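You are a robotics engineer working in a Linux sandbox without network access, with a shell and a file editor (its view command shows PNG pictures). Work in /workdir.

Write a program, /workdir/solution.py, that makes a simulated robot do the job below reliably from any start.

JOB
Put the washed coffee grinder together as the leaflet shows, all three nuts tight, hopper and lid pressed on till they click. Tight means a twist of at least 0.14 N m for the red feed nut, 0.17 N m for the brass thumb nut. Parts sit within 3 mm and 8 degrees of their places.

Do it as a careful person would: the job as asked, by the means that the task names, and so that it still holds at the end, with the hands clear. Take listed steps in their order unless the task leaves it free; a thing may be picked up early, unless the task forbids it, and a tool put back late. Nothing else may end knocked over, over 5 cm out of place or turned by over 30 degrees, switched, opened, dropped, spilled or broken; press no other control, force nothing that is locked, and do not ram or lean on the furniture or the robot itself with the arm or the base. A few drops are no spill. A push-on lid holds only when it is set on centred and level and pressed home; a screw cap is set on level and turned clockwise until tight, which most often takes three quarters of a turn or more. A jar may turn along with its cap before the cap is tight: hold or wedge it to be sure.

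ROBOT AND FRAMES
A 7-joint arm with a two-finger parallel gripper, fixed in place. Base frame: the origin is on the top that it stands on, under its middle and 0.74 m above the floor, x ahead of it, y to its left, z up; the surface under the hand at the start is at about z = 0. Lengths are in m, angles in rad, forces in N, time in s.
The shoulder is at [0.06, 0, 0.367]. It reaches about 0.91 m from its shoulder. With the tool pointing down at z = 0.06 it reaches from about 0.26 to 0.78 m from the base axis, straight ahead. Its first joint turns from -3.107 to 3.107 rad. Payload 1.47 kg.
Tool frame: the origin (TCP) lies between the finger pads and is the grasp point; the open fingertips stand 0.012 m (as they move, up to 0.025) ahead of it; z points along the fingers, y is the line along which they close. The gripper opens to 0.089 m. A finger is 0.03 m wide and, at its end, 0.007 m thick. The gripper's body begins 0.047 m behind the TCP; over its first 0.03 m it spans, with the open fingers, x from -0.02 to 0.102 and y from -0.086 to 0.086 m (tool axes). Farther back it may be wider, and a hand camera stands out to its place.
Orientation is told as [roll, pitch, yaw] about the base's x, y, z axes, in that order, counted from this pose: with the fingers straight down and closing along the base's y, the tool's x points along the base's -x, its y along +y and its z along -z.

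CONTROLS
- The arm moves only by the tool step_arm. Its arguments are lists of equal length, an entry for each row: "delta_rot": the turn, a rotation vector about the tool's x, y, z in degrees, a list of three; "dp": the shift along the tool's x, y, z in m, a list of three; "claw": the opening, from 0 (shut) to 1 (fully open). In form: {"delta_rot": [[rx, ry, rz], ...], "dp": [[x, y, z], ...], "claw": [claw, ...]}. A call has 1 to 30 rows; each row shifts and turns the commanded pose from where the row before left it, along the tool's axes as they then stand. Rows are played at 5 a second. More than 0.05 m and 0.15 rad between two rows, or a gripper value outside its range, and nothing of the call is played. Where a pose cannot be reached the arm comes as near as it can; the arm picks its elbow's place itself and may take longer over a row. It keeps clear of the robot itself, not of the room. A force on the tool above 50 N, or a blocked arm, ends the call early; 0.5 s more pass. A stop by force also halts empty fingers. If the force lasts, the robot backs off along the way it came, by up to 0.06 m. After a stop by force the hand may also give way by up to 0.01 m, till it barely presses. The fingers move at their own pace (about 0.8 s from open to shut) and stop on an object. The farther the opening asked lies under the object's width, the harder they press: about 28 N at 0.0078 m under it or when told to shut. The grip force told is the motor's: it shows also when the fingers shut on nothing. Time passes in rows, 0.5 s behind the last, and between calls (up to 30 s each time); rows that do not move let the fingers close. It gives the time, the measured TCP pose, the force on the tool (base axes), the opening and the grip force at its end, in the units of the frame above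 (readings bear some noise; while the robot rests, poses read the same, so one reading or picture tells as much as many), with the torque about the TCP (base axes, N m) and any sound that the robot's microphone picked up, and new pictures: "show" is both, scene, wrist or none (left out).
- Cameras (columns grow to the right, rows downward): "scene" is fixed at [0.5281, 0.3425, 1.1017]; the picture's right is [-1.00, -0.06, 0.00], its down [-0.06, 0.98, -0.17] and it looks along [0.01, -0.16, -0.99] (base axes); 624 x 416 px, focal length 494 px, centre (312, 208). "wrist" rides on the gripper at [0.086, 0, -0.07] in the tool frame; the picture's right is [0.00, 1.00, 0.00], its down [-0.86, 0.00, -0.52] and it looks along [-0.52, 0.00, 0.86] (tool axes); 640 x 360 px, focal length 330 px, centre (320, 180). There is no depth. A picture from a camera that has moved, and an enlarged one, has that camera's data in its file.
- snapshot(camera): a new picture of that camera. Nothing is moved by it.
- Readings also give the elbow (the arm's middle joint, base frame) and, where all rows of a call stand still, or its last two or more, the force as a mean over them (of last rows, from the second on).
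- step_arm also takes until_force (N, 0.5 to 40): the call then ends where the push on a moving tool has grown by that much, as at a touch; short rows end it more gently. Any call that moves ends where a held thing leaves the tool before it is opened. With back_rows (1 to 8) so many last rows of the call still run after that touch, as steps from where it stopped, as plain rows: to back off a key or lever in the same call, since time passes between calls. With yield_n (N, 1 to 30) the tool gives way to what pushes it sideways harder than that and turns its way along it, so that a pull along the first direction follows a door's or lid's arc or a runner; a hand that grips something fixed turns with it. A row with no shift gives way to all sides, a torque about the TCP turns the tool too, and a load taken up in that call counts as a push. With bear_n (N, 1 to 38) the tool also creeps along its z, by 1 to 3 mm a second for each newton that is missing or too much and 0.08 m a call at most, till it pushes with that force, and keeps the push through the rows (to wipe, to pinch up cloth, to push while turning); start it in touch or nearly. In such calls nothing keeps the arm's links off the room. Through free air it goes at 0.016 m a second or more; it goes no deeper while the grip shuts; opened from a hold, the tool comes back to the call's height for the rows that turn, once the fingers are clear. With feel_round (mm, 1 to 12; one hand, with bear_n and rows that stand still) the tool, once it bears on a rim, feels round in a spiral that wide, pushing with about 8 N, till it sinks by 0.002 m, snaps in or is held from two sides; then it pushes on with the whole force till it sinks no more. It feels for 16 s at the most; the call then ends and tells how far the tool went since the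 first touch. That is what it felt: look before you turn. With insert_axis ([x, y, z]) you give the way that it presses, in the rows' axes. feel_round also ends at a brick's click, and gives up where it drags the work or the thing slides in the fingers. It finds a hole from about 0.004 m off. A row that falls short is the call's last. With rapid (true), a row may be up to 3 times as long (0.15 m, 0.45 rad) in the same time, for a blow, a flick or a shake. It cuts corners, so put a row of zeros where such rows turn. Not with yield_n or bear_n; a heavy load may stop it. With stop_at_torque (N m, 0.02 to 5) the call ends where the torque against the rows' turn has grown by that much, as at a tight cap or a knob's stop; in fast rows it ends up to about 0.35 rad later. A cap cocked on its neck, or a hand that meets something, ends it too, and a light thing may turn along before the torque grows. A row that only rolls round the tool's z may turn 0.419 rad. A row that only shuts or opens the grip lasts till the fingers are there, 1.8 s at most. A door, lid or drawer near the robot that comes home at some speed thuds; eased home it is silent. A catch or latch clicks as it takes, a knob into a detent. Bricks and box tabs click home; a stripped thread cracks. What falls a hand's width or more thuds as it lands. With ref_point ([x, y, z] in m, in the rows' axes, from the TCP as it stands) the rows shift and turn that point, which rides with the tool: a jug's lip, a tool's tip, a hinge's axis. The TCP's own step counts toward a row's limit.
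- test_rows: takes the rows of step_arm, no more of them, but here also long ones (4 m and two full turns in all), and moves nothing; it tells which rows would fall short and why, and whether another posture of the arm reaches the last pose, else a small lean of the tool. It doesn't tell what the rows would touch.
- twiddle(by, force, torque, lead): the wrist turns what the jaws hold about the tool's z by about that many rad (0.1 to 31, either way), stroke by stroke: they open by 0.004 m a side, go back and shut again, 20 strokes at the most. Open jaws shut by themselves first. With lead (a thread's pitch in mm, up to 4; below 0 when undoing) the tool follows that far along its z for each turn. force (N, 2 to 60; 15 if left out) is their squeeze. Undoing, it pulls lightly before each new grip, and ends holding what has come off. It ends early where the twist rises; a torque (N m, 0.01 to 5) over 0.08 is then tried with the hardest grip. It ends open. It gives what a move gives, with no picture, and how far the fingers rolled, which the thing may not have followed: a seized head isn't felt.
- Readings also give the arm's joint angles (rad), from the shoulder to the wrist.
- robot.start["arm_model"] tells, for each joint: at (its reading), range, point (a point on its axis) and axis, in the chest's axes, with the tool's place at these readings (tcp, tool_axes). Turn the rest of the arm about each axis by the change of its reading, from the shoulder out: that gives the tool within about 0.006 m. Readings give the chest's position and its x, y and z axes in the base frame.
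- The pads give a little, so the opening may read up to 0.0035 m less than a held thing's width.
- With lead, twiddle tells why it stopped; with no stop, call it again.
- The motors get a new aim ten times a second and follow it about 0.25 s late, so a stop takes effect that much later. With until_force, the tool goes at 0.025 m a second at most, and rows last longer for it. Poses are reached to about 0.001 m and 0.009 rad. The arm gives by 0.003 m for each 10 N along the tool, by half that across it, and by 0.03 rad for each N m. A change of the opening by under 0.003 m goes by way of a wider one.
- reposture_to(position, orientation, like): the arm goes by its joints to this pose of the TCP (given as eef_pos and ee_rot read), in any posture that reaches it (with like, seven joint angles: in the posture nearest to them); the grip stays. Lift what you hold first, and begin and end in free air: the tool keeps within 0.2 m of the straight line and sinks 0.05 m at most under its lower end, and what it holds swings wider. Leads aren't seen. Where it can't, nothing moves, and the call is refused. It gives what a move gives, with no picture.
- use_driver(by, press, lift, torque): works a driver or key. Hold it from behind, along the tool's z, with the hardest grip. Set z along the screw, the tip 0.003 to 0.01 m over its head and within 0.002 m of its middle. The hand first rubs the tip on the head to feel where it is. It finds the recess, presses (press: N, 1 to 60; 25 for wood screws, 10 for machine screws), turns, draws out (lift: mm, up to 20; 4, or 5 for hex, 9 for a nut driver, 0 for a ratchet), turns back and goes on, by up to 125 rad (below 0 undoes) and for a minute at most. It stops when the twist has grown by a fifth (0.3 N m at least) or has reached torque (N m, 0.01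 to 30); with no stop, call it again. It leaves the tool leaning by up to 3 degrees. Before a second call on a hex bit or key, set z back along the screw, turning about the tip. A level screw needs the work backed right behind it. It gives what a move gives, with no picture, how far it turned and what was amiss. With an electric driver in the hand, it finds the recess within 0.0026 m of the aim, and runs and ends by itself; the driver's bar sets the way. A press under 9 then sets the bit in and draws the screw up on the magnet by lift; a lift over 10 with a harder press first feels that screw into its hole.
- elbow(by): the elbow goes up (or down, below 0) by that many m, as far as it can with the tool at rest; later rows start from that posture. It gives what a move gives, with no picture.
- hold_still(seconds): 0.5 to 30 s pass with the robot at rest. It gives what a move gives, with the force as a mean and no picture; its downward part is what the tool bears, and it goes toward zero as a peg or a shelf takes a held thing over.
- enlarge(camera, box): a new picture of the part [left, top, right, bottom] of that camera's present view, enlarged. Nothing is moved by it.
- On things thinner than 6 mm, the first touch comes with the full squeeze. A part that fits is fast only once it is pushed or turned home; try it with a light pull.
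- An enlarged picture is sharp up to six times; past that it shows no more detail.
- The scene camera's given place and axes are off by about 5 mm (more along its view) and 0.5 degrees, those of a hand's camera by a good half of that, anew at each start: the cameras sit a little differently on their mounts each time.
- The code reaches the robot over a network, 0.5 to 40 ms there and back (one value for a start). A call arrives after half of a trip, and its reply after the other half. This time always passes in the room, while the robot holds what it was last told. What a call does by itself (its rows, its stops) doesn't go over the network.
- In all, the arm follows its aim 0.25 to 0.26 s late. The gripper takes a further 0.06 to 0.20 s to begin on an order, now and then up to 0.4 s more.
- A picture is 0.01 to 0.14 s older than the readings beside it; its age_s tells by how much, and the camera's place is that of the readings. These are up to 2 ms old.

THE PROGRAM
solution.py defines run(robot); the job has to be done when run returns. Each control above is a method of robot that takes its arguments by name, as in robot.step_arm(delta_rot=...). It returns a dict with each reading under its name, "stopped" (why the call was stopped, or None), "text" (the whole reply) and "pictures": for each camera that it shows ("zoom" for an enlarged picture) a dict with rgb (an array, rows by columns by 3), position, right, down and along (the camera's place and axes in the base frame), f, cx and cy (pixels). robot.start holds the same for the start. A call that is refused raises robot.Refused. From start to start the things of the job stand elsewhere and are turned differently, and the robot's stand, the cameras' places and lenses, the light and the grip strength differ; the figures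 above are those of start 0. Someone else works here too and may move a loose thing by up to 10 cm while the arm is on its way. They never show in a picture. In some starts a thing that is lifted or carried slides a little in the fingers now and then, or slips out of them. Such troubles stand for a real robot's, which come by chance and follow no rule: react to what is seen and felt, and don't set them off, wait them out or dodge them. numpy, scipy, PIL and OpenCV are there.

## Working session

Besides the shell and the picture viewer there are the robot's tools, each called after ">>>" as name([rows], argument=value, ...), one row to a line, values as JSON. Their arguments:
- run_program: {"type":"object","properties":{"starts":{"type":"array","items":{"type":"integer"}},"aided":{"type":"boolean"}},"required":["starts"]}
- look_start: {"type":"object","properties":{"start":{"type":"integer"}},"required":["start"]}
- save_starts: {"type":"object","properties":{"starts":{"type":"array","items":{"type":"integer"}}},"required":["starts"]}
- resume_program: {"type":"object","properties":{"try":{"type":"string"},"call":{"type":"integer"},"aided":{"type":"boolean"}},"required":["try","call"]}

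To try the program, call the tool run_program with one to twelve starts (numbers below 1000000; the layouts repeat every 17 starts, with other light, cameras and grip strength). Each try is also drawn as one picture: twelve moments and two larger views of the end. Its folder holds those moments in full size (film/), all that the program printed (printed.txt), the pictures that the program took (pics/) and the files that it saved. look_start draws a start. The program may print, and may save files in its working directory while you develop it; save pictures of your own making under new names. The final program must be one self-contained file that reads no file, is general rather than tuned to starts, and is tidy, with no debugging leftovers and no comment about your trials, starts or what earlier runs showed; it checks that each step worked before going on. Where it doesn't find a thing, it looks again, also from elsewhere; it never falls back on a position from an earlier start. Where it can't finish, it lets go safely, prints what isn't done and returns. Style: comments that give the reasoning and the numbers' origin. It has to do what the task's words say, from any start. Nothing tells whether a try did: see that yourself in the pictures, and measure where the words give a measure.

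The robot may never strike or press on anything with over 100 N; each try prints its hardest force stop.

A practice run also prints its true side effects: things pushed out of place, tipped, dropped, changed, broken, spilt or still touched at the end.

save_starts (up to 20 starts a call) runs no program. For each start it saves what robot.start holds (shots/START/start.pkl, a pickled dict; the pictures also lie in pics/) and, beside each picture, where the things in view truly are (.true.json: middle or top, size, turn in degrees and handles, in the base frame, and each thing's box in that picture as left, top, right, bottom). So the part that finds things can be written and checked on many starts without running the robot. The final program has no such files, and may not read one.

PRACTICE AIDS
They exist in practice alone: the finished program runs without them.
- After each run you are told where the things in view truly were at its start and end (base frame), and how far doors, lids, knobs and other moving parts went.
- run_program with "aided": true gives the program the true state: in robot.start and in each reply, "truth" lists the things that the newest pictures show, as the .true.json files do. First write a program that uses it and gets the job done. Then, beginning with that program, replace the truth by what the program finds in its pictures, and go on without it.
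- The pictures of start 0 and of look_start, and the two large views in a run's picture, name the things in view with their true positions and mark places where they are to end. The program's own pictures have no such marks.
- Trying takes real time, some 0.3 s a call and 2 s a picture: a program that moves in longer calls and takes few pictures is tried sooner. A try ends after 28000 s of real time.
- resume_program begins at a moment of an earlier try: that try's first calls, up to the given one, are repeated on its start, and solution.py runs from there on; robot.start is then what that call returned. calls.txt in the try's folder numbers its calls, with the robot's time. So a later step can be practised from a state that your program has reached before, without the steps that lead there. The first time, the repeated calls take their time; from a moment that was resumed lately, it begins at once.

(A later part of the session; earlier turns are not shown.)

```bash
cd /workdir; cat src/j_build.py; cat dev/dbg.py; cat dev/build.sh
```

```text
# ----------------------------------------------------------------- taking

HOVER = 0.092  # lifts a part 20 mm over the tallest other one
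SPARE, LOOSE = 12 * MM, 6 * MM  # how much wider than a part the fingers take it, and leave it
SQUEEZE = 12 * MM  # asked under its width: the full grip, and a loss shows in the opening
LEANS = np.arange(-7, 12) / 10  # beyond these the hand's casing or its camera meets the table


def grasp_on(thing, grip, way, lean):
    """The tool pose at which the fingers close on the part, and the part as it
    will then lie in them; None if they cannot hold it that way."""
    shape, T = thing.kind.shape, thing.pose
    closing = T[:3, :3] @ [np.sin(way), -np.cos(way), 0]
    if abs(closing[2]) > 0.55:
        return None
    R = hand((0, 0, 0), np.arctan2(closing[1], closing[0]) + QUARTER, lean)[:3, :3]
    # The fingers' lowest edge goes below the spot where the pads bear.
    spot = apply(T, (0, 0, grip.bears))
    floor = apply(T, shape.points)[:, 2].min()
    below = grip.bears - grip.tips if stands(T) else min(8 * MM, spot[2] - floor - 1.5 * MM)
    # Leaning, that edge is a corner, and the spot lies on the pad's diagonal.
    sine, cosine = abs(np.sin(lean)), np.cos(lean)
    inward = min(15 * MM, below / (sine + cosine)) if lean else 0
    back = (below - inward * sine) / cosine
    on_pad = np.array([np.sign(lean) * (inward - 15 * MM), 0, tip_reach(grip.width) - back])
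    grasp = pose(spot - R @ on_pad, R)
    # The pads square the part up as they close.
    square = pose(spot) @ pose(axes=rot(np.cross(closing, R[:, 1]))) @ pose(-spot)
    return grasp, Thing(thing.kind, inv(grasp) @ square @ T, grip)


def hover_over(grasp):
    """Where the hand comes from: along its fingers, but at most 30 degrees aslant."""
    aside = grasp[:3, 2] * [1, 1, 0]
    slant = min(np.arcsin(norm(aside)), 0.5)
    return shifted(grasp, HOVER * (UP - np.tan(slant) * aside / max(norm(aside), 1e-9)))


def in_the_way(held, grasp):
    """Whether some other bit of the part meets the hand as that comes down."""
    points, grip = apply(held.pose, held.kind.shape.points), held.grip
    body = hand_balls(grip.width)
    body = body[body[:, 3] > 12 * MM]
    for share in (0, 0.1, 0.25):
        x, y, z = (points - share * (inv(grasp) @ hover_over(grasp))[:3, 3]).T
        between = (np.abs(x) < 15.5 * MM) & (z < tip_reach(grip.width))
        # The links close in 45 mm behind the fingertips.
        if (between & ((np.abs(y) > grip.width / 2 + 1.5 * MM) | (z < -0.025))).any():
            return True
    return (np.linalg.norm(points[:, None] - body[:, :3], axis=2) < body[:, 3]).any()


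def room_for(grasp, held, blocks):
    """The least gap as the hand comes in, and as it goes out with the part."""
    way = straight(hover_over(grasp), grasp, 0.012)
    gap = clearance(way, hand_balls(held.grip.width + SPARE), blocks)
    if apart(way[0], grasp) < MM:
        return gap  # straight up, the part comes free of whatever it touches
    return min(gap, clearance(way[:-1], held.balls(), blocks) + 2 * MM)


def landings(held):
    """The leans of the hand at which it can set the part on the table, best
    first, as (the tilt in which the part comes to rest, its topple, lean)."""
    shape = held.kind.shape
    axis = held.pose[:3, 2]
    leans = wrap(np.arctan2(axis[0], -axis[2]) + np.arange(-90, 90) * WHOLE / 180)
    ups = np.c_[np.sin(leans), 0 * leans, -np.cos(leans)]
    lowest = (ups @ apply(held.pose, shape.points).T).min(1)
    height = ups @ apply(held.pose, shape.weight) - lowest
    # Let go, it turns about the closing line till its weight is lowest.
    rest = np.arange(180)
    for _ in range(90):
        beside = (rest[:, None] + [0, -1, 1, -2, 2]) % 180
        rest = beside[np.arange(180), height[beside].argmin(1)]
    tilt = np.arccos(np.clip(ups @ axis, -1, 1))[rest]
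    if held.kind.shape in REVERSIBLE:
        tilt = np.minimum(tilt, HALF - tilt)
    balls = hand_balls(held.grip.width + SPARE)
    room = (ups @ balls[:, :3].T - balls[:, 3] - 4 * MM * (balls[:, 3] > 0)).min(1) - lowest
    # Not within 10 degrees of toppling the other way.
    sure = (rest == np.roll(rest, 5)) & (rest == np.roll(rest, -5))
    return sorted((round(tilt[k], 1), abs(wrap(leans[k] - leans[rest[k]])), leans[k])
                  for k in np.flatnonzero(sure & (room > 0.5 * MM) & (np.abs(leans) < 1.25)))


class Handling(Workplace):
    """Takes parts up and sets them down."""

    def best_placing(self, held, seat):
        """Of the turns that the part may have on its seat, the one that leaves
        the hand the most room, as a pose on the base; None if none does."""
        kind, options = held.kind, []
        balls, blocks = hand_balls(held.grip.width + LOOSE), self.blocks()
        for turn in np.arange(0, WHOLE - 1e-6, kind.period or WHOLE / 24):
            place = seat @ flat(0, 0, turn)
            goal = self.base @ place @ inv(held.pose)
            path = straight(goal, shifted(goal, UP * (kind.entry + 0.025)), 0.015) + [goal]
            gap, twist = clearance(path, balls, blocks), abs(stance(goal)[3])
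            if gap > 0.5 * MM and twist < MAX_TWIST:
                options.append((twist * MM - min(gap, 0.008), place, path[-2:]))
        options.sort(key=lambda option: option[0])
        return next((place for _, place, path in options if self.reaches(path)), None)

    def grasps(self, thing, seat, *gone):
        """Grasps that have room, as (tool pose, part in hand, prospect). First
        come those from which the part can go on its seat (prospect -1), then
        those that can set it down most nearly upright (prospect: its tilt then).
        Things named as gone are left out of the reckoning."""
        kind, blocks, ranked = thing.kind, self.blocks(thing, *gone), {}
        upright = stands(thing.pose)
        for (n, grip), lean in itertools.product(enumerate(kind.grips), LEANS):
            for way in grip.ways:
                found = grasp_on(thing, grip, way, lean)
                if found is None or abs(stance(found[0])[3]) > MAX_TWIST:
                    continue
                if upright:
                    tilt, cost = 0, n + abs(np.sin(way)) * (grip.ways is ASKEW)
                else:
                    tilt, topple, _ = (landings(found[1]) + [(HALF, HALF, 0)])[0]
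                    off_level = abs(thing.pose[2, :2] @ [np.sin(way), -np.cos(way)])
                    cost = 4 * topple + 8 * round(off_level, 1)
                cost = round(cost + abs(lean), 1)
                ranked.setdefault((tilt, cost), []).append(found)
                if upright and n == 0 and abs(lean) < 0.65:
                    ranked.setdefault((-1, cost), []).append(found)
        for (prospect, _), group in sorted(ranked.items()):
            options = []
            for grasp, held in group:
                balls = hand_balls(held.grip.width + SPARE)
                body = balls[balls[:, 3] > 0]
                gap = room_for(grasp, held, blocks)
                if gap > 3 * MM and (apply(grasp, body[:, :3])[:, 2] - body[:, 3]).min() > 4 * MM:
                    options.append((abs(stance(grasp)[3]) * MM - min(gap, 0.015), grasp, held))
            for _, grasp, held in sorted(options, key=lambda option: option[0]):
                if (self.reaches([grasp, hover_over(grasp)]) and not in_the_way(held, grasp)
                        and (prospect >= 0 or self.best_placing(held, seat) is not None)):
                    yield grasp, held, prospect

    def best_grasp(self, thing, seat, *gone):
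        for grasp, held, prospect in itertools.islice(self.grasps(thing, seat, *gone), 60):
            if self.can_go(hover_over(grasp), *straight(hover_over(grasp), grasp)):
                return grasp, held, prospect
        return None

    def measure(self, thing):
        """The standing part's pose from a close picture; tells whether it is there."""
        shape, period = thing.kind.shape, thing.kind.period
        pictures = [self.eyes.hand_view(thing.points())]
        give, others = [2 * MM, 2 * MM, 0, 0, 0, 0.15 * (period > 0)], self.standing(thing)
        T = fit(shape, thing.pose, pictures, give, blockers=others, reach=2.5 * MM)[0]
        # A square hole or a lug is too small to be sure of from afar.
        turns = np.arange(0, period, 0.2) if shape in (SWEEPER, CONE, RING_BURR) else [0]
        thing.pose, share = best_fit(shape, [T @ flat(0, 0, turn) for turn in turns], pictures,
                                     give, blockers=others, reach=MM)
        return share > SURE

    def give_up_on(self, thing, why):
        """Forgets a part's pose, all but where to start looking."""
        self.loose.remove(thing)
        self.lost[thing.kind] = thing.pose[:3, 3]
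        raise Trouble(why)

    def approach(self, thing, seat):
        """Brings the hand over the part and checks it there. Returns the grasp
        as best_grasp does, or None if there is no room for one."""
        kind = thing.kind
        for _ in range(5):
            found = self.best_grasp(thing, seat)
            if found is None:
                return None
            grasp, held, prospect = found
            self.arm.opening = held.grip.width + SPARE
            self.go(hover_over(grasp))
            if not thing.on_table():
                return found  # it has just been examined
            before = thing.pose
            self.take_in(self.eyes.hand_view(), within=(before, 0.16))
            if apart(thing.pose, before) > 0.01:
                continue
            if not self.measure(thing):
                self.give_up_on(thing, "it is no longer where it was")
            # The same grasp again, on the part as it really stands.
            turn = wrap(yaw_of(thing.pose) - yaw_of(before), kind.period) if kind.period else 0
            follows = turn * (held.grip.ways is not ANY_WAY)
            grasp = pose(thing.pose[:3, 3]) @ flat(0, 0, follows) @ pose(-before[:3, 3]) @ grasp
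            held.pose = inv(grasp) @ thing.pose
            if (room_for(grasp, held, self.blocks(thing)) > 2 * MM and abs(follows) < 0.15
                    and (prospect >= 0 or self.best_placing(held, seat) is not None)):
                return grasp, held, prospect
        raise Trouble("it keeps turning up elsewhere")

    def pick(self, thing, grasp, held):
        arm, hover = self.arm, hover_over(grasp)
        arm.move(hover)
        if not arm.move(shifted(grasp, 3 * MM * UP), step=5 * MM, until_force=6):
            arm.move(hover, step=0.02)
            self.give_up_on(thing, "the fingers met something on the way down")
        arm.move(grasp)
        arm.settle(grasp)
        held.pose = shifted(held.pose, (inv(arm.tool) @ grasp)[:3, 3] * [1, 0, 1])
        arm.grip(held.grip.width - SQUEEZE)
        if not self.holds(held):
            arm.grip(held.grip.width + SPARE)
            arm.move(hover, step=0.02)
            self.give_up_on(thing, "the fingers did not close on it")
        self.loose.remove(thing)
        self.held = held
        arm.move(hover, step=0.02)
        self.feel_grip()

    def holds(self, held):
        # The pads give by up to 3.5 mm.
        return -5 * MM < self.arm.width - held.grip.width < 3 * MM

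    def feel_grip(self):
        if not self.holds(self.held):
            raise Slipped("the fingers no longer hold it")

    def look_in_hand(self):
        """Measures how the part lies in the fingers; tells whether that worked."""
        held, shape = self.held, self.held.kind.shape
        pictures = [self.eyes.hand_view(apply(self.arm.tool, held.points()))]
        self.feel_grip()
        tool, pads = pictures[0].tool, pose((0, 0, tip_reach(held.grip.width) - 7 * MM))
        give = [1.5 * MM, 0.3 * MM, 0.4 * MM, 0.005, 0.01, 0.05 * (held.kind.period > 0)]
        T, share, _ = fit(shape, tool @ held.pose, pictures, give, tool @ pads)
        if share < 0.65 or not close(T, tool @ held.pose, 1.5 * MM, 0.06):
            # It has slid along the pads or swung between them.
            slides = [tool @ pads @ pose((x * MM, 0, z * MM), rot([0, swing, 0])) @ inv(pads)
                      for x, z, swing in itertools.product((0, -4, 4), (0, 3, 6), (0, -0.15, 0.15))]
            give[2], give[4] = 1.5 * MM, 0.06
            slid, more = best_fit(shape, [S @ held.pose for S in slides], pictures, give,
                                  frame=tool @ pads, reach=2 * MM)
            slid, more, _ = fit(shape, slid, pictures, give, tool @ pads)
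            if more > share + 0.05:
                T, share = slid, more
        if share > 0.5:
            held.pose = inv(tool) @ T
        return share > 0.5

    def release(self, by):
        self.arm.grip(self.held.grip.width + by)
        thing, self.held = self.held, None
        return thing

    def landing_poses(self):
        """Tool poses that set the held part on a free spot, best first, each
        with the part as it then rests, if it does not topple."""
        held, blocks = self.held, self.blocks()
        shape, balls = held.kind.shape, hand_balls(held.grip.width + SPARE)
        room = np.min([b.distance(self.ground + UP * min(0.066, b.frame[2, 3])) for b in blocks], 0)
        room -= shape.radius
        # Best is a roomy spot close by, at a radius where the hand can lean any way.
        radius = np.hypot(*(self.ground - SHOULDER)[:, :2].T)
        cost = (0.15 * np.linalg.norm(self.ground - self.arm.tool[:3, 3], axis=1)
                - np.minimum(room, 0.07) + np.maximum(np.abs(radius - 0.46) - 0.16, 0))
        spots = []
        for k in np.argsort(cost):
            if room[k] > 0.015 and all(norm(self.ground[k] - other) > 0.05 for other in spots):
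                spots.append(self.ground[k])
        options = landings(held)
        for _, topple, lean in options[:1] + options[2::3]:
            for spot, twist in itertools.product(spots[:20], (0, 0.8, -0.8, 1.5, -1.5, 2.2, -2.2)):
                T = hand((0, 0, 0), stance(pose(spot, HAND_DOWN))[0] + twist, lean) @ held.pose
                T = set_on(shape, shifted(T, spot - apply(T, shape.weight)), 0)
                goal = T @ inv(held.pose)
                over = shifted(goal, 0.03 * UP)
                if clearance([goal, over], balls, blocks) > 8 * MM and self.reaches([goal]):
                    yield goal, Thing(held.kind, T) if topple < 0.05 else None

    def set_down(self, seat):
        """Sets the held part down as nearly upright as the hand can, and so that
        the next grasp gets further with it."""
        arm = self.arm
        self.look_in_hand()
        for n, (goal, thing) in enumerate(itertools.islice(self.landing_poses(), 80)):
            if thing is not None and n < 40:
                prospect = next(self.grasps(thing, seat), (0, 0, HALF))[2]
                if prospect > tilt_of(thing.pose) - 0.3:
                    continue
            if self.can_go(shifted(goal, 0.03 * UP), goal):
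                break
        else:
            raise Trouble("there is no free spot to set it on")
        self.go(shifted(goal, 0.03 * UP))
        self.feel_grip()
        arm.lower(goal[2, 3] - 4 * MM, force=4)
        T = arm.tool @ self.held.pose
        kind = self.release(SPARE).kind
        steady = thing is not None and stands(T)
        self.loose.append(Thing(kind, flat(*T[:2, 3], yaw_of(T)) if steady else T, doubt=not steady))
        arm.move(shifted(arm.aim, HOVER * UP), step=0.02)

    def make_room(self, thing, seat):
        """Moves aside the neighbour that keeps the hand from the part."""
        for other in sorted(self.loose, key=lambda t: apart(t.pose, thing.pose))[1:4]:
            if self.best_grasp(thing, seat, other) is not None:
                found = self.approach(other, other.kind.seats[0])
                if found is not None:
                    self.pick(other, *found[:2])
                    return self.set_down(other.kind.seats[0])
        raise Trouble("the hand cannot get at it")

    def fetch(self, kind, seat):
        """Ends with a part of that kind in a grip that will do for fitting it."""
        for _ in range(8):
            # Of two, the one nearer the base is best taken while the grinder is lower.
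            thing = min((t for t in self.loose if t.kind is kind), default=None,
                        key=lambda t: apart(t.pose, self.base)) or self.look_for(kind)
            if thing.doubt:
                self.loose.remove(thing)
                self.lost[kind] = thing.pose[:3, 3]
                self.examine(kind, thing.pose)
                continue
            found = self.approach(thing, seat)
            if found is None:
                self.make_room(thing, seat)
                continue
            grasp, held, prospect = found
            self.pick(thing, grasp, held)
            if prospect < 0:
                return
            self.set_down(seat)
        raise Trouble("no grip on it will do for fitting it")


# ---- dev only
import pickle,time,os,sys,builtins
_LOG=open('log.txt','w'); _T0=time.time()
def print(*a,**k): builtins.print(*a,file=_LOG,flush=True)
np.set_printoptions(precision=2,suppress=True,linewidth=200)
_fit=fit; _best=best_fit; _N=[0]; _Q=[0]
def P6(T): return '%s r%s'%(T[:3,3]*1e3,np.degrees(rotvec(T)))
def overlay(pic,shape,T,bl,name):
    im=cv2.resize(pic.rgb,None,fx=1.5,fy=1.5,interpolation=cv2.INTER_CUBIC); im=(255*(im/255.)**0.75).astype('u1')
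    _,uv,_=pic.trace(T,unblocked_edges(shape,T,pic.eye,[*bl,*pic.in_front]))
    for u in (uv+.5)*1.5-.5: cv2.circle(im,(int(u[0]*16),int(u[1]*16)),12,(0,255,0),-1,cv2.LINE_AA,4)
    cv2.imwrite(name,im[...,::-1],[1,88])
def _rep(who,shape,T,r,pictures,frame,blockers):
    _N[0]+=1; d=inv(frame if frame is not None else pose(T[:3,3])); D=d@r[0]@inv(T)@inv(d)
    print('   fit%d %s share %.2f delta %s'%(_N[0],who,r[1],P6(D)), 'tilt %.0f'%np.degrees(tilt_of(r[0])) if who=='examine' else '')
    for k,p in enumerate(pictures[-2:] if who in('examine','see_on_seat') else pictures[-1:]): overlay(p,shape,r[0],blockers,'fit%03d%s.jpg'%(_N[0],'b'*k))
def fit(shape,T,pictures,give,frame=None,blockers=(),*a,**k):
    r=_fit(shape,T,pictures,give,frame,blockers,*a,**k)
    who=sys._getframe(1).f_code.co_name
    if who not in('try_kind','find_leaflet','<genexpr>','measure'): _rep(who,shape,T,r,pictures,frame,blockers)
    return r
def best_fit(shape,guesses,pictures,give,**o):
    r=_best(shape,guesses,pictures,give,**o)
    if pictures: _rep(sys._getframe(1).f_code.co_name,shape,guesses[0],r,pictures,o.get('frame'),o.get('blockers',()))
    return r
def st(a,tag=''):
    print('  ',tag,'t%.0f'%a.reply['time_s'],'wall %.0f'%(time.time()-_T0),'#%d'%NCALL[0],'p',a.tool[:3,3]*1e3,'err',(a.tool-a.aim)[:3,3]*1e3,'w %.1f'%(a.width*1e3),'F',np.array(a.reply['force']),'tw %.1f lean %.1f q7 %.1f'%(stance(a.tool)[3],stance(a.tool)[5],a.joints[6]))
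_note=Arm.note
KNOWN={'time_s','eef_pos','ee_rot','force','wrist_torque','width','gripper_force','joint angles','elbow','chest position','chest axes','stopped','text','pictures','truth','arm_model'}
NCALL=[0]
def note(self,r):
    x={k:v for k,v in r.items() if k not in KNOWN and 'mean' not in k and 'joints allow' not in k and 'stopped in' not in k}
    if r.get('stopped') or x: print('     > t%.1f'%r['time_s'],'z %.1f'%(r['eef_pos'][2]*1e3),'w %.1f'%(r['width']*1e3),(r.get('stopped') or '').replace('the force on the tool changed by as much as was asked; the commanded pose now lies on the row\'s line, as far along as the tool got','touch'),x or '')
    return _note(self,r)
Arm.note=note
class Counted:
    def __init__(s,r): s._r=r
    def __getattr__(s,n):
        v=getattr(s._r,n)
        if n in('start','Refused'): return v
        def f(**k): NCALL[0]+=1; return v(**k)
        return f
def _wrap(cls,name,after):
    f=getattr(cls,name)
    def g(self,*a,**k):
        r=f(self,*a,**k); after(self,r,*a); return r
    setattr(cls,name,g)
def _part(j,tag):
    a=j.arm; print('   %s t%.0f'%(tag,a.reply['time_s']),P6(inv(j.base)@a.tool@j.held.pose),'F',np.array(a.reply['force']))
_wrap(Workplace,'survey',lambda j,r:(st(j.arm,'survey'),print('   base',P6(j.base),'parts',len(j.loose))))
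_wrap(Workplace,'calibrate',lambda j,r:(st(j.arm,'calibrated'),print('   base',P6(j.base),'mount',P6(inv(j.eyes.told)@j.eyes.mount),j.eyes.scene_error*1e3)))
_wrap(Handling,'pick',lambda j,r,*a:st(j.arm,'picked '+a[0].kind.name))
_wrap(Handling,'set_down',lambda j,r,*a:st(j.arm,'set down tilt %.0f'%np.degrees(tilt_of(j.loose[-1].pose))))
_wrap(Assembly,'bring',lambda j,r,*a:_part(j,'over'))
_wrap(Assembly,'put_on',lambda j,r,*a:st(j.arm,'put on'))
_wrap(Assembly,'tighten',lambda j,r,*a:st(j.arm,'tight'))
_init=Workplace.__init__; JOB=[]
def _i(self,robot): _init(self,Counted(robot)); JOB.append(self)
Workplace.__init__=_i
_wrap(Arm,'bear',lambda a,r,f:_part(JOB[0],'bear %d'%f))
_rec=Assembly.recover
def _r(self,*a): st(self.arm,'recover'); return _rec(self,*a)
Assembly.recover=_r
#!/bin/bash
# usage: build.sh extra_files...   -> solution.py
cd /workdir; cat "$@" > solution.py; python3 -m py_compile solution.py && wc -l solution.py
```

```bash
cd /workdir; cat old/src_015/k_fit.py; cat runs/019_start12/log.txt | head -80; ls runs
```

```text
# ---------------------------------------------------------------- fitting

PITCH = 1.25  # mm; the threads are M8


class Assembly(Handling):
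    """Fits the parts one by one."""

    def goal_for(self, place, over=0.0):
        """The tool pose that has the held part that high over its place."""
        return shifted(self.base @ place @ inv(self.held.pose), UP * over)

    def bring(self, seat):
        """Brings the held part just over its stud, shaft or socket. Returns its place."""
        kind, arm = self.held.kind, self.arm
        place = self.best_placing(self.held, seat)
        if place is None:
            raise Trouble("the %s cannot go on from this grip" % kind.name)
        self.go(self.goal_for(place, kind.entry + 0.025))
        self.look_in_hand()
        arm.move(self.goal_for(place, kind.entry + 2 * MM), step=0.01)
        arm.settle(self.goal_for(place, kind.entry + 2 * MM))
        return place

    def slide_on(self, place):
        """Lowers the held part as far as it goes. Returns how high over its place it is."""
        arm, goal, stuck = self.arm, self.goal_for(place), 0
        while stuck < 2:
            before = arm.tool[2, 3]
            arm.lower(goal[2, 3] - 4 * MM, force=6 + 3 * stuck)
            if arm.tool[2, 3] - goal[2, 3] < 1.2 * MM:
                break
            # Rubbing feels like a touch too, so straighten up and go on.
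            stuck = stuck + 1 if before - arm.tool[2, 3] < MM else 0
            arm.settle(at_height(goal, arm.tool[2, 3]))
        return arm.tool[2, 3] - goal[2, 3]

   survey t88 wall 172 #58 p [296.9 210.  363.2] err [-0.66  0.76  0.44] w 88.8 F [-0.3  0.4  0.3] tw -0.0 lean 0.3 q7 -0.1
   base [ 367.11 -124.48   -0.  ] r[ -0.    -0.   -48.01] parts 14
   fit1 fit_mount share 0.91 delta [-0.23 -0.08  0.  ] r[ 0. -0.  0.] 
   fit2 fit_mount share 0.94 delta [ 1.83 -1.46  0.  ] r[-0.   -0.    0.31] 
   fit3 fit_mount share 0.89 delta [-0.05 -0.02 -0.  ] r[-0.   -0.    0.03] 
   fit4 fit_mount share 0.82 delta [-0.01 -0.01 -0.  ] r[ 0.   -0.   -0.18] 
   fit5 fit_mount share 0.81 delta [-0.13  0.01  0.  ] r[ 0.   -0.    0.04] 
   fit6 fit_mount share 0.81 delta [-0.05  0.    0.  ] r[ 0.   -0.   -0.05] 
   fit7 fit_mount share 0.82 delta [-0.04 -0.    0.  ] r[ 0.   -0.   -0.01] 
   fit8 fit_mount share 0.78 delta [ 0.01 -0.    0.  ] r[ 0.   -0.    0.03] 
   calibrated t141 wall 202 #88 p [ 377.1 -120.6  164.7] err [ 0.74 -0.94 -0.3 ] w 88.8 F [ 0.1  0.2 -0.5] tw 2.3 lean 0.0 q7 -2.1
   base [ 376.34 -119.66    0.  ] r[  0.    -0.   -47.19] mount [ 0.89 -1.38  1.33] r[ 0.2   0.01 -0.12] [-9.23 -4.82 -0.  ]
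ring burr [ 0.71 -0.26] (array([-0.38,  0.7 ,  0.04,  0.09,  0.  ,  0.  ]), -1)
grinder lid [0.17 0.17] (array([ 1.01,  0.2 ,  0.04, -1.01,  0.  , -0.2 ]), -1)
cone burr [ 0.66 -0.36] (array([-0.54,  0.7 ,  0.03,  0.1 ,  0.  ,  0.  ]), -1)
orange scale ring [ 0.17 -0.08] (array([-0.62,  0.13,  0.03,  0.88,  0.  , -0.4 ]), -1)
   fit9 measure share 0.98 delta [ 0.02  0.08 -0.  ] r[-0.  0. -0.] 
   picked spacer sleeve t163 wall 220 #107 p [438.  -11.4 121.1] err [-0.88 -1.16 -0.9 ] w 17.5 F [-0.5 -0.3 -0.7] tw 1.3 lean -0.0 q7 -1.5
   fit10 fit_base share 0.81 delta [ 0.6  0.4 -0. ] r[ 0.   -0.   -0.11] 
   fit11 look_in_hand share 0.84 delta [0.08 0.11 0.69] r[ 0.01 -0.28 -0.  ] 
   over t174 [-60.18  -0.09 137.51] r[ -0.27   0.22 -45.2 ] F [-0.6  0.4  0.7]
offset 0
   start t176 [-60.09  -0.28 137.41] r[  0.07  -0.12 -45.15] F [ 0.6 -0.4  0. ]
   bear 6 t177 [-59.6   -0.05 132.61] r[  0.07  -0.12 -45.15] F [-0.1  0.2  0.8]
time_s: 177.1
eef_pos: [0.3354, -0.0757, 0.1626]
ee_rot: [0.001, 0.007, 2.839]
force: [-0.1, 0.2, 0.8]
mean force: [-0.18, 0.4, 0.57]
wrist_torque: [0.02, 0.0, -0.02]
width: 0.0175
gripper_force: 27.8
joint angles: [0.164, -0.326, -0.499, 2.889, -0.297, 0.553, 0.243]
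elbow: [0.0137, -0.0314, 0.6588]
joints allow a turn about the tool's z of: [3.84, -3.84]
chest position: [-0.0002, 0.0, 0.3669]
chest axes: [[1.0, 0.0, 0.0], [0.0, 1.0, 0.0], [0.0, 0.0, 1.0]]
     > t188.6 z 99.6 w 17.5 stopped in row 2: it sank and bears again, or is held from two sides; the commanded pose is now the measured one {'the tool went since the first touch': [-0.0001, 0.001, -0.0001]}
   bear 6 t189 [-60.08   0.32  69.62] r[  0.39  -0.66 -45.2 ] F [-0.8 -0.7  1. ]
0]]
stopped in row 2: it sank and bears again, or is held from two sides; the commanded pose is now the measured one
   eased t189 wall 248 #123 p [335.  -74.7 101.6] err [-0.1  0.2  0. ] w 17.5 F [ 0.7  0.5 -0.9] tw -0.0 lean 0.0 q7 0.1
   up t192 wall 251 #124 p [335.1 -75.2 191. ] err [-0.12  0.22  0.01] w 17.5 F [-0.1 -0.1  0.5] tw -0.0 lean 0.0 q7 0.3
   fit12 look_in_hand share 0.97 delta [-0.83  0.02  0.64] r[ 0.13 -1.03  0.  ] 
offset 1.2
   start t196 [-60.24   1.29 137.86] r[  0.19   0.04 -45.14] F [0.7 0.4 0.6]
   bear 6 t197 [-60.46   1.03 134.36] r[ -0.07   0.09 -45.09] F [-1.3 -0.3  4.5]
     > t206.3 z 98.2 w 17.3  {'the tool went since the first touch': [-0.0014, -0.0006, -0.0667]}
   bear 6 t206 [-60.59   0.09  67.56] r[  1.34  -0.11 -45.12] F [-4.6  3.6 18.7]
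02, 0.0001, 1.0]]
   eased t207 wall 268 #133 p [334.6 -75.4  98.2] err [-0.1 -0.2 -2. ] w 17.3 F [0.2 1.6 6. ] tw -0.0 lean 0.0 q7 0.0
   up t210 wall 270 #134 p [333.9 -75.  188.1] err [-1.81  0.5  -3.54] w 17.3 F [ 0.5  0.1 -0.8] tw -0.0 lean 0.0 q7 0.3
   fit13 look_in_hand share 0.93 delta [-0.76 -0.01 -0.79] r[ 0.05 -1.32  0.  ] 
offset 2.5
   start t213 [-60.31   2.2  137.43] r[ -0.03   0.05 -44.69] F [ 0.2 -0.8 -0.3]
   bear 6 t214 [-59.52   3.18 134.73] r[  0.06  -0.02 -44.81] F [-0.5  0.4  4.7]
     > t223.6 z 98.1 w 17.3  {'the tool went since the first touch': [-0.0043, -0.0011, -0.0662]}
   bear 6 t224 [-61.24  -0.7   68.23] r[  0.65  -0.61 -44.7 ] F [ 3.6 -1.2 -1.1]
0]]
   eased t224 wall 295 #142 p [334.5 -75.  100.6] err [0.2 0.  0.5] w 17.3 F [ 3.9 -1.9 -1. ] tw -0.0 lean 0.1 q7 0.1
   up t227 wall 300 #143 p [335.1 -75.4 190.8] err [-0.97  0.21 -0.07] w 17.3 F [ 0.5 -0.1 -0.2] tw -0.0 lean 0.0 q7 0.3
   fit14 look_in_hand share 0.96 delta [-0.02  0.01 -0.72] r[ 0.03 -0.92  0.  ] 
   fit15 look_in_hand share 0.96 delta [ 0.18  0.   -0.17] r[-0.02 -0.23 -0.  ] 
     > t236.8 z 27.6 w 17.3 stopped in row 17: touch 
   set down tilt 0 t240 wall 324 #152 p [ 364.5 -277.7  118.9] err [-0.7  0.7 -0.7] w 29.6 F [ 0.1 -0.2 -0.2] tw 0.0 lean 0.1 q7 -0.3
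   fit16 measure share 0.90 delta [ 0. -0. -0.] r[ 0.   -0.   -0.05] 
   picked grounds sweeper t256 wall 346 #164 p [ 268.8 -224.   127.8] err [ 0.1  -0.13  0.82] w 20.8 F [ 0.4 -0.7 -0.4] tw -0.1 lean -0.0 q7 0.3
   fit17 fit_base share 0.80 delta [ 0.47  0.33 -0.  ] r[-0.   -0.    0.47] 
   fit18 look_in_hand share 0.81 delta [-0.32  0.12  0.3 ] r[ 0.05 -0.05 -0.24] 
   over t267 [  0.45  -0.04 124.3 ] r[  0.02  -0.12 179.97] F [-0.1  0.  -0.3]
offset 0
   start t270 [ -0.19   0.15 123.9 ] r[  -0.02    0.12 -179.98] F [-0.7  0.3 -0.1]
   bear 6 t271 [ -0.55  -0.71 119.4 ] r[  0.11   0.03 179.91] F [ 0.   0.6 -0.6]
time_s: 271.4
eef_pos: [0.3756, -0.1196, 0.1545]
ee_rot: [0.0, 0.0, -2.929]
force: [0.0, 0.6, -0.6]
mean force: [0.21, 0.04, -0.57]
wrist_torque: [0.0, -0.01, 0.01]
width: 0.0208
002_start9
003_start0
004_start0
005_start15
005_start6
006_start0
006_start15
006_start6
007_start0
008_start1
008_start10
008_start11
008_start12
008_start13
008_start14
008_start16
008_start2
008_start3
008_start4
008_start7
008_start8
009_start0
010_start0
011_start0
012_start0
013_start0
013_start4
014_start0
014_start12
014_start4
015_start12
015_start4
016_start12
017_start12
018_start0
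019_start12
```

```bash
cd /workdir; cat dev/x_first.py; grep -v "^   fit" runs/015_start4/log.txt | tail -75 | cut -c1-220; sed -n 80,140p runs/019_start12/log.txt | cut -c1-220
```

```text
def run(robot):
    j=Assembly(robot); a=j.arm
    j.unfold(); j.survey(); print('base',P6(j.base),'missing',[k.name for k in j.missing()]); j.calibrate(); print('base',P6(j.base),'mount',P6(inv(j.eyes.told)@j.eyes.mount),j.eyes.scene_error*1e3)
    part=lambda tag='':print('   part',tag,P6(inv(j.base)@a.tool@j.held.pose),'F',a.force)
    for kind in STEPS:
        for seat in kind.seats:
          for attempt in range(4):
           try:
            print(kind.name)
            if not [t for t in j.loose if t.kind is kind]: j.search(lambda:[t for t in j.loose if t.kind is kind])
            t=[t for t in j.loose if t.kind is kind][0]
            if kind.shape is HOPPER:
                pics=[]
                for tw,le in ((0,0),(0,.5),(1.3,-.2),(-1.3,.2),(2.2,-.4),(-2.2,-.3)):
                    g=j.view_pose(apply(t.pose,(0,0,.03)),.21,tw,le)
                    if g is not None and j.route(g): j.go(g); p=j.eyes.hand_view(apply(t.pose,HOPPER.points)); pics.append((p.rgb,p.camera,p.f,p.centre))
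                pickle.dump((t.pose,pics),open('hopper.pkl','wb'))
            while not j.pick(t,seat): st(a,'relay'); t=j.set_down(seat)
            st(a,'picked'); print('   in hand',P6(j.held.pose))
            place=j.bring(seat); z=j.goal_for(place)[2,3]
            gap=j.slide_on(place); part('gap %.1f'%(gap*1e3))
            if kind.shape in(HOPPER,LID):
                for f in (10,15,20,28,35):
                    a.lower(a.tool[2,3]-0.012,f,MM); part('press %d'%f)
            else: a.lower(z-0.012,8); part()
            q7=a.joints[6]
            if kind.shape in (RED_NUT,BRASS_NUT):
                if abs(stance(a.tool)[5])>.05:
                    T=a.tool@j.held.pose; a.grip(j.held.grip.width+SPARE); g,h=grasp_on(Thing(kind,flat(*(j.base@place)[:2,3],yaw_of(a.tool),T[2,3])),j.held.grip,0,0); a.move(g); a.settle(g); j.held=h
                for k in range(6):
                    r=a.special('twiddle',by=25,force=15,torque=0.22,lead=1.25); part(str(r['wrist_torque']))
                    if r['stopped'] or abs(r['fingers rolled'])<12 or len(r['text'].split('\n'))>14: print(r['text']); break
                a.opening=a.width
            th=j.release(); th.pose=place; j.fitted.append(th); a.move(shifted(a.aim,UP*(kind.shape.height+0.03 if kind.shape is not SLEEVE else .08)),step=0.02)
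            if abs(q7-a.joints[6])>.3: a.unwind(q7)
            j.eyes.hand_view(apply(j.base@place,kind.shape.points)); break
           except Trouble as e:
            print('TROUBLE',e)
            if j.held and j.holds(): raise
            if j.held:
                p=a.tool[:3,3]*[1,1,0]; j.held=None; a.grip(FULL_WIDTH); a.move(shifted(a.aim,.03*UP))
                g=j.view_pose(p,.3,0,.3) 
                if g is not None: j.go(g); j.take_in(j.eyes.hand_view())
                print('  dropped at',p,'truth',[t for t in robot.snapshot(camera='scene').get('truth',[]) if t['name']==kind.name])
    j.go(from_stance([stance(a.aim)[0],0.3,HIGH,0,0,0])); robot.snapshot(camera='scene')
elbow: [0.0885, 0.0091, 0.6631]
chest position: [0.0001, 0.0001, 0.367]
chest axes: [[1.0, 0.0, 0.0], [0.0, 1.0, 0.0], [0.0, 0.0, 1.0]]
fingers rolled: 4.084
strokes: 4
stopped: the twist at the wrist rose to the torque asked for
brass thumb nut
   picked t796 p [332.3 196.7 121.4] err [-0.03 -0.8   0.51] w 24.9 F [ 0.7 -0.1 -0.3] elbow z 0.66 off -0.02 tw -0.1 q7 0.2
   in hand [-0.01  0.   28.9 ] r[173.87  46.59  -0.  ]
     > t805 z 158.5 w 24.9 stopped in row 6: touch 
     > t809 z 158.4 w 24.9 stopped in row 3: touch 
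     > t813 z 158.0 w 24.9 stopped in row 3: touch 
   part gap 7.6 [ 60.14   0.12 128.59] r[  0.25   0.   149.79] F [-0.7  1.6  0.4]
     > t814 z 158.0 w 24.9 stopped in row 2: touch 
   part  [ 60.14   0.16 128.59] r[  0.03  -0.38 149.79] F [-2.7  3.1  3.1]
     > t874 z 155.1 w 38.2  {'fingers rolled': 17.104, 'strokes': 6}
   part [-0.03, 0.01, 0.01] [ 60.19  -0.47 125.69] r[-0.01 -0.19 69.8 ] F [-0.2 -0.4 -1. ]
     > t934 z 151.8 w 38.2  {'fingers rolled': 16.406, 'strokes': 6}
   part [0.02, 0.0, 0.03] [ 59.66  -0.37 122.39] r[ 0.51  0.41 29.81] F [0.1 0.5 0.4]
     > t967 z 151.5 w 37.5 the twist at the wrist rose to the torque asked for {'fingers rolled': 4.538, 'strokes': 4}
   part [0.03, 0.0, -0.01] [ 60.82   0.43 122.08] r[  1.22  -0.17 169.09] F [-0.4  0.2  0.3]
time_s: 967.4
eef_pos: [0.3229, -0.0342, 0.1515]
ee_rot: [0.007, 0.011, 2.145]
force: [-0.4, 0.2, 0.3]
mean force: [-0.06, -0.22, -0.21]
wrist_torque: [0.03, 0.0, -0.01]
width: 0.0375
gripper_force: 0.1
joint angles: [-0.262, -0.328, 0.168, 2.964, 0.086, 0.503, 0.819]
elbow: [0.0203, 0.0187, 0.661]
chest position: [0.0001, 0.0001, 0.367]
chest axes: [[1.0, 0.0, 0.0], [0.0, 1.0, 0.0], [0.0, 0.0, 1.0]]
fingers rolled: 4.538
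strokes: 4
stopped: the twist at the wrist rose to the torque asked for
orange scale ring
   picked t990 p [532.7  24.3 115.9] err [ 0.29 -1.07  0.29] w 55.6 F [-0.1  0.3 -0.2] elbow z 0.62 off -0.02 tw -0.1 q7 0.2
   in hand [ 0.11  0.   24.1 ] r[180.  -0.  -0.]
     > t1000 z 146.4 w 55.6 stopped in row 11: touch 
   part gap 0.8 [ -0.01   0.18 121.8 ] r[   0.06    0.05 -119.94] F [0.9 0.1 0.2]
     > t1001 z 146.4 w 55.6 stopped in row 3: touch 
   part  [  0.02   0.22 121.8 ] r[   0.18    0.12 -119.94] F [ 1.7 -0.2  1.7]
bean hopper
   picked t1063 p [417.3 151.5 154.1] err [ 0.44 -0.29  0.52] w 54.9 F [ 0.2 -0.5 -0.2] elbow z 0.64 off 0.08 tw 0.1 q7 -0.5
   in hand [-0.14 -0.   61.3 ] r[173.87  46.59  -0.  ]
     > t1074 z 189.4 w 54.9 stopped in row 8: touch {'heard': 'snap'}
   part gap -0.5 [ -0.17   0.27 127.51] r[   0.14   -0.1  -150.28] F [ 0.1  2.5 -1.5]
     > t1076 z 189.4 w 54.9 stopped in row 6: touch 
   part press 10 [ -0.17   0.27 127.51] r[   0.14   -0.1  -150.28] F [-0.1  0.9  0.8]
     > t1077 z 189.4 w 54.9 stopped in row 7: touch 
   part press 15 [ -0.23   0.3  127.51] r[   0.09   -0.04 -150.28] F [-0.3  0.7  0.2]
     > t1079 z 189.4 w 54.9 stopped in row 7: touch 
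   part press 20 [ -0.2    0.18 127.51] r[   0.14   -0.1  -150.28] F [-0.3  0.   1.4]
     > t1082 z 188.6 w 54.9 stopped in row 11: touch 
   part press 28 [ -0.26  -0.16 126.71] r[   0.14    0.12 -150.28] F [ 0.7 -0.2 -1.6]
   part press 35 [ -0.95  -1.55 123.11] r[   0.09   -0.15 -150.4 ] F [-4.6  3.1 18.6]
grinder lid
   picked t1106 p [290.8 132.8 130.1] err [-1.91 -1.28 -0.4 ] w 18.8 F [ 0.4  0.4 -0.1] elbow z 0.64 off 0.12 tw 0.0 q7 -0.6
   in hand [ 0.   0.  38.3] r[-173.87  -46.59    0.  ]
     > t1118 z 228.7 w 18.8 stopped in row 7: touch 
   part gap 1.1 [ -0.2   -0.73 190.1 ] r[  -0.1    -0.44 -149.82] F [ 0.5 -2.   0.2]
     > t1120 z 228.5 w 18.8 stopped in row 7: touch {'heard': 'snap, pop'}
   part press 10 [ -0.55  -0.44 189.9 ] r[  -0.1    -0.44 -149.82] F [ 0.3 -0.3  0.4]
     > t1122 z 227.4 w 18.8 stopped in row 9: touch 
   part press 15 [  0.08  -0.68 188.8 ] r[   0.23   -0.11 -149.82] F [-0.6 -1.  -0.1]
     > t1125 z 228.1 w 18.8 stopped in row 11: touch 
   part press 20 [ -0.8   -1.53 189.5 ] r[   0.45   -0.33 -149.82] F [0.4 0.3 1.3]
   part press 28 [ -1.42  -2.8  188.9 ] r[  -0.15   -0.17 -149.94] F [-7.4  1.5 26. ]
     > t1131 z 227.5 w 18.8 stopped in row 12: the force on the tool passed its limit at 53 N (the readings are from after the stop); the commanded pose is now the measured one {'stops so far': '1, the hardest at 53 N'}
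   part press 35 [ -1.49  -2.59 188.9 ] r[   0.61    0.05 -149.77] F [-2.7  0.9  3.2]
     > t1133 z 227.2 w 25.0  {'stops so far': '1, the hardest at 53 N'}
     > t1134 z 283.6 w 25.0  {'stops so far': '1, the hardest at 53 N'}
     > t1135 z 283.2 w 25.0  {'stops so far': '1, the hardest at 53 N'}
     > t1137 z 371.4 w 25.0  {'stops so far': '1, the hardest at 53 N'}
width: 0.0208
gripper_force: 27.5
joint angles: [0.639, -0.157, -1.045, 2.714, -0.276, 0.524, -0.375]
elbow: [0.0735, -0.0486, 0.6587]
joints allow a turn about the tool's z of: [3.491, -3.316]
chest position: [-0.0002, 0.0, 0.3669]
chest axes: [[1.0, 0.0, 0.0], [0.0, 1.0, 0.0], [0.0, 0.0, 1.0]]
     > t282.5 z 104.3 w 20.8 stopped in row 2: it sank and bears again, or is held from two sides; the commanded pose is now the measured one {'the tool went since the first touch': [-0.0007, 0.0001, -0.0004]}
   bear 6 t282 [-0.51 -0.21 69.21] r[ -0.75  -0.19 179.51] F [ 0.4 -0.3 -0.2]
0]]
stopped in row 2: it sank and bears again, or is held from two sides; the commanded pose is now the measured one
   eased t283 wall 400 #183 p [ 375.8 -119.2  105.6] err [ 0.1 -0.1 -0.7] w 20.8 F [1.  0.4 0. ] tw 0.6 lean 0.0 q7 -0.9
   up t285 wall 405 #184 p [ 375.7 -119.5  182.1] err [-0.75 -0.    0.  ] w 20.8 F [-0.4  1.1  0. ] tw 0.6 lean 0.0 q7 -0.3
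   fit19 look_in_hand share 0.79 delta [-0.22  0.01 -0.31] r[ 0.06 -0.24 -0.21] 
offset 1.0
   start t289 [ -0.15   0.84 124.11] r[  -0.06   -0.29 -179.94] F [-0.7 -0.1  0.1]
   bear 6 t290 [ -0.14   0.95 118.91] r[  -0.21   -0.2  -179.88] F [-0.9 -0.6  0.4]
     > t302.6 z 104.3 w 20.8 stopped in row 2: it sank and bears again, or is held from two sides; the commanded pose is now the measured one {'the tool went since the first touch': [-0.0008, -0.0004, 0.0]}
   bear 6 t303 [ 0.   -0.42 69.51] r[  0.15  -0.08 179.83] F [-0.4  0.   0. ]
0]]
stopped in row 2: it sank and bears again, or is held from two sides; the commanded pose is now the measured one
   eased t303 wall 447 #192 p [ 376.1 -119.9  106.2] err [-0.2 -0.1 -0.1] w 20.8 F [-0.3  0.2  0.7] tw 0.6 lean 0.0 q7 -0.9
   up t305 wall 452 #193 p [ 376.8 -119.4  181.8] err [0.21 0.04 0.01] w 20.8 F [-0.9 -0.2  0.3] tw 0.6 lean 0.0 q7 -0.2
   fit20 look_in_hand share 0.79 delta [ 0.03 -0.   -0.13] r[ 0.    0.01 -0.08] 
offset 2.5
   start t308 [ -0.43   2.45 124.05] r[  0.29  -0.19 179.91] F [-0.1 -0.6  0.1]
   bear 6 t309 [  0.36   3.23 121.55] r[  0.35   0.09 179.91] F [-3.2 -0.2 10. ]
     > t317.6 z 107.0 w 20.8  {'the tool went since the first touch': [-0.0059, -0.0017, -0.0493]}
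   bear 6 t318 [ 1.01  0.92 72.6 ] r[   7.58    8.69 -179.58] F [-0.8 -2.5  1.4]
0]]
   eased t318 wall 482 #200 p [ 373.4 -119.7  107.4] err [-0.1  0.  -1.6] w 20.8 F [ 1.6 -2.8 -4.1] tw 0.6 lean 0.1 q7 -1.2
   up t320 wall 487 #201 p [ 376.6 -119.2  181.3] err [ 0.03  0.25 -0.35] w 20.8 F [ 0.3 -0.1  0.4] tw 0.6 lean 0.0 q7 -0.3
   fit21 look_in_hand share 0.67 delta [-0.13 -0.07  0.2 ] r[ 0.01 -0.71 -0.37] 
   fit22 look_in_hand share 0.69 delta [ 0.21  0.   -0.02] r[-0.   -0.99  0.17] 
     > t331.7 z 34.8 w 20.8 stopped in row 17: touch 
   set down tilt 0 t335 wall 513 #210 p [ 266.5 -237.8  125.9] err [-2.4  0.  -0.9] w 32.9 F [-0.1 -0.8 -0.9] tw 0.0 lean 0.0 q7 0.3
```

```bash
cd /workdir; grep -H "heard" runs/*/log.txt | cut -c1-200; ls runs/015_start4 | grep -v fit; cat runs/015_start4/printed.txt | tail -30 | cut -c1-400
```

```text
runs/015_start12/log.txt:     > t904 z 190.2 w 55.6 stopped in row 8: touch {'heard': 'snap'}
runs/015_start12/log.txt:     > t956 z 229.3 w 18.9 stopped in row 10: touch {'heard': 'snap, pop'}
runs/015_start4/log.txt:     > t1074 z 189.4 w 54.9 stopped in row 8: touch {'heard': 'snap'}
runs/015_start4/log.txt:     > t1120 z 228.5 w 18.8 stopped in row 7: touch {'heard': 'snap, pop'}
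calls.txt
film
film.png
hopper.pkl
log.txt
pics
printed.txt
solution.py
```

```bash
cd /workdir; grep -v "^   fit" runs/015_start12/log.txt | grep -v "^[a-z_ ']*:" | cut -c1-200 | tail -112
```

```text
   part [0.0, 0.01, 0.01] [  0.63   0.52 115.33] r[   1.56   -0.57 -129.98] F [0.  0.  0.2]
     > t332 z 141.0 w 32.6  {'fingers rolled': 18.675, 'strokes': 7}
   part [-0.01, -0.01, 0.0] [  0.49   0.77 110.72] r[   0.75   -0.   -120.07] F [ 0.2  0.  -0.4]
     > t364 z 139.8 w 32.6 the twist at the wrist rose to the torque asked for {'fingers rolled': 3.648, 'strokes': 4}
   part [0.01, 0.0, 0.0] [ -0.4   -0.91 109.52] r[-0.65  0.39 73.88] F [0.2 0.1 0.3]
spacer sleeve
   picked t385 p [411.7  34.  122.9] err [-0.28 -0.43  0.9 ] w 18.0 F [ 0.6 -0.1 -0.8] elbow z 0.65 off -0.00 tw -0.4 q7 0.4
   in hand [-0.13  0.   29.7 ] r[178.46 -23.49   0.  ]
     > t394 z 165.5 w 18.0 stopped in row 3: touch 
     > t398 z 165.3 w 18.0 stopped in row 3: touch 
     > t402 z 164.9 w 18.0 stopped in row 3: touch 
   part gap 63.9 [-59.28   0.08 133.94] r[-0.04  0.04 45.1 ] F [ 0.9 -0.9 -0.7]
     > t406 z 164.4 w 18.0 stopped in row 3: touch 
   part  [-59.15   0.22 133.64] r[-0.04  0.04 45.1 ] F [ 0.2  1.4 -0.4]
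spacer sleeve
   picked t425 p [438.6 -10.8 122.7] err [-0.05 -0.55  0.7 ] w 17.8 F [ 0.4 -0.4 -0.5] elbow z 0.65 off -0.00 tw 0.0 q7 -0.0
   in hand [-0.05  0.   30.1 ] r[180.  -0.   0.]
     > t431 z 166.1 w 17.8 stopped in row 5: touch 
     > t442 z 101.1 w 17.8 stopped in row 5: touch 
   part gap -0.5 [60.18 -0.14 69.49] r[-0.18 -0.28 29.98] F [ 0.1  0.7 -0.4]
     > t444 z 101.1 w 17.8 stopped in row 3: touch 
   part  [60.18 -0.14 69.49] r[-0.18 -0.28 29.98] F [0.5 0.  1.2]
burr carrier
   picked t466 p [ 594.  -179.   119.5] err [ 0.93 -1.17  0.17] w 56.7 F [-0.3 -0.6 -1.5] elbow z 0.58 off 0.01 tw 0.1 q7 -0.2
   in hand [-0.82  0.   28.2 ] r[  0. 180.   0.]
     > t480 z 110.1 w 56.7 stopped in row 26: touch 
   part gap -0.1 [-0.    0.33 81.88] r[  -0.21   -0.2  -179.96] F [-0.3 -0.4  0.8]
     > t481 z 110.1 w 56.7 stopped in row 3: touch 
   part  [-0.    0.33 81.88] r[  -0.21   -0.2  -179.96] F [ 0.4  0.  -0.7]
ring burr
   picked t502 p [ 715.3 -255.7  128.2] err [-0.74 -0.56  0.88] w 45.8 F [-0.7 -0.4 -1.6] elbow z 0.45 off 0.01 tw -0.0 q7 -0.0
   in hand [ 0.32  0.   35.3 ] r[171.39 -54.99  -0.  ]
     > t515 z 129.5 w 45.8 stopped in row 20: touch 
   part gap 0.7 [-0.56  0.32 94.11] r[ 0.28 -0.05 -0.35] F [-0.5 -0.9  0.7]
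     > t516 z 129.4 w 45.8 stopped in row 3: touch 
   part  [-0.52  0.37 94.01] r[ 0.23 -0.02 -0.35] F [ 0.7 -0.8  0.6]
throat plate
   picked t536 p [ 519.9 -310.9  123.5] err [-0.55 -0.23  0.92] w 43.5 F [-0.3  1.8 -0.8] elbow z 0.58 off 0.03 tw 0.0 q7 -0.1
   in hand [-0.03 -0.   30.6 ] r[-46.57 173.87   0.  ]
     > t548 z 149.2 w 43.5 stopped in row 13: touch 
     > t552 z 148.2 w 43.5 stopped in row 4: touch 
     > t556 z 147.1 w 43.5 stopped in row 3: touch 
   part gap 0.2 [  0.35   0.19 116.19] r[ -0.   -0.2 179.8] F [-0.8  0.4  0.8]
     > t557 z 147.1 w 43.5 stopped in row 3: touch 
   part  [  0.49   0.2  116.19] r[ -0.   -0.2 179.8] F [-0.1 -0.3  0.2]
brass thumb nut
   picked t579 p [312.7 131.1 121.3] err [ 0.63 -0.11  0.41] w 24.2 F [ 0.  -0.8 -0.7] elbow z 0.66 off 0.01 tw 0.3 q7 -0.4
   in hand [ 0.06  0.   28.7 ] r[-166.3   -68.88    0.  ]
     > t590 z 158.2 w 24.2 stopped in row 6: touch 
     > t594 z 158.2 w 23.8 stopped in row 3: touch 
     > t599 z 152.5 w 23.8 stopped in row 6: touch 
     > t603 z 152.5 w 23.8 stopped in row 3: touch 
     > t607 z 152.7 w 23.8 stopped in row 3: touch 
   part gap 2.9 [-59.54   0.09 123.9 ] r[  0.14  -0.28 -44.98] F [ 3. -3.  0.]
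     > t609 z 152.6 w 23.8 stopped in row 3: touch 
   part  [-59.55   0.07 123.2 ] r[  0.29  -0.34 -45.04] F [ 3.1 -1.6 -1.1]
     > t671 z 147.4 w 36.0  {'fingers rolled': 18.675, 'strokes': 7}
   part [0.01, 0.02, -0.01] [-60.65   0.44 118.  ] r[  0.72  -0.19 145.08] F [ 0.4  0.7 -0.5]
     > t731 z 147.3 w 36.3  {'fingers rolled': 11.362, 'strokes': 6}
   part [0.0, -0.01, 0.02] [-60.88   0.74 117.9 ] r[   0.28    0.78 -146.51] F [-0.8 -0.6  0.1]
brass thumb nut
     > t750 z 57.6 w 36.2 stopped in row 15: touch 
TROUBLE the fingers met something on the way down to the brass thumb nut
brass thumb nut
     > t761 z 58.2 w 36.2 stopped in row 15: touch 
TROUBLE the fingers met something on the way down to the brass thumb nut
brass thumb nut
     > t770 z 57.6 w 36.2 stopped in row 15: touch 
TROUBLE the fingers met something on the way down to the brass thumb nut
brass thumb nut
     > t780 z 57.8 w 36.2 stopped in row 15: touch 
TROUBLE the fingers met something on the way down to the brass thumb nut
orange scale ring
TROUBLE the hand cannot get at the orange scale ring
orange scale ring
TROUBLE the hand cannot get at the orange scale ring
orange scale ring
TROUBLE the hand cannot get at the orange scale ring
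orange scale ring
TROUBLE the hand cannot get at the orange scale ring
bean hopper
TROUBLE the bean hopper is no longer where it was
bean hopper
   picked t894 p [312.5  34.5 154.2] err [-0.05  0.64  0.62] w 55.6 F [-0.3 -0.4 -0.1] elbow z 0.66 off 0.00 tw 0.1 q7 -0.2
   in hand [-0.3  0.  62.1] r[178.46  23.49  -0.  ]
     > t904 z 190.2 w 55.6 stopped in row 8: touch {'heard': 'snap'}
   part gap 0.1 [ -0.46  -0.03 128.07] r[-0.03  0.03 15.16] F [-0.9  1.4 -0.8]
     > t906 z 190.2 w 55.6 stopped in row 7: touch 
   part press 10 [ -0.36   0.31 128.07] r[ 0.02 -0.08 15.16] F [-1.   0.8  1.3]
     > t908 z 190.1 w 55.6 stopped in row 7: touch 
   part press 15 [ -0.53   0.03 127.97] r[-0.03  0.03 15.16] F [-0.8  0.4  1.7]
   part press 20 [  1.38   1.25 123.57] r[ 0.21 -0.25 15.1 ] F [-5.8  5.5 18.2]
   part press 28 [  3.08   2.22 115.57] r[ 0.22 -0.43 14.98] F [-5.3  3.1 24. ]
   part press 35 [  4.37   2.69 104.97] r[ 0.27 -0.54 14.87] F [-0.9  0.9 14.5]
grinder lid
   picked t940 p [186.6 167.6 133.2] err [2.8  0.73 0.22] w 18.9 F [-0.6  0.9 -0.9] elbow z 0.66 off 0.04 tw -0.9 q7 0.4
   in hand [11.51 -0.   39.7 ] r[179.1    0.   -17.97]
     > t951 z 230.7 w 18.9 stopped in row 6: touch 
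   part gap 1.2 [  0.1   -0.3  190.16] r[ 0.05  0.14 30.19] F [-0.2  0.7  1.5]
     > t953 z 230.7 w 18.9 stopped in row 7: touch 
   part press 10 [ -0.04  -0.31 190.16] r[ 0.05  0.14 30.19] F [ 0.5 -0.6  2.1]
     > t956 z 229.3 w 18.9 stopped in row 10: touch {'heard': 'snap, pop'}
   part press 15 [ -0.16   0.29 188.77] r[ 0.17 -0.07 30.24] F [ 0.  -0.1  0.3]
     > t959 z 229.2 w 18.9 stopped in row 11: touch 
   part press 20 [  1.29   0.68 188.67] r[ 0.   -0.12 30.28] F [-1.8  0.2  2.2]
   part press 28 [  3.13   2.02 188.63] r[ 0.21 -0.9  30.27] F [-5.   3.7 27.1]
     > t965 z 229.5 w 18.9 stopped in row 13: the force on the tool passed its limit at 51 N (the readings are from after the stop); the commanded pose is now the measured one {'stops so far': '1, the
   part press 35 [  8.84   5.26 189.12] r[ 0.61 -1.93 30.25] F [-0.9  0.6  3. ]
     > t967 z 228.8 w 25.2  {'stops so far': '1, the hardest at 51 N'}
     > t968 z 284.4 w 24.6  {'stops so far': '1, the hardest at 51 N'}
     > t969 z 284.1 w 24.6  {'stops so far': '1, the hardest at 51 N'}
     > t971 z 369.4 w 24.6  {'stops so far': '1, the hardest at 51 N'}
```

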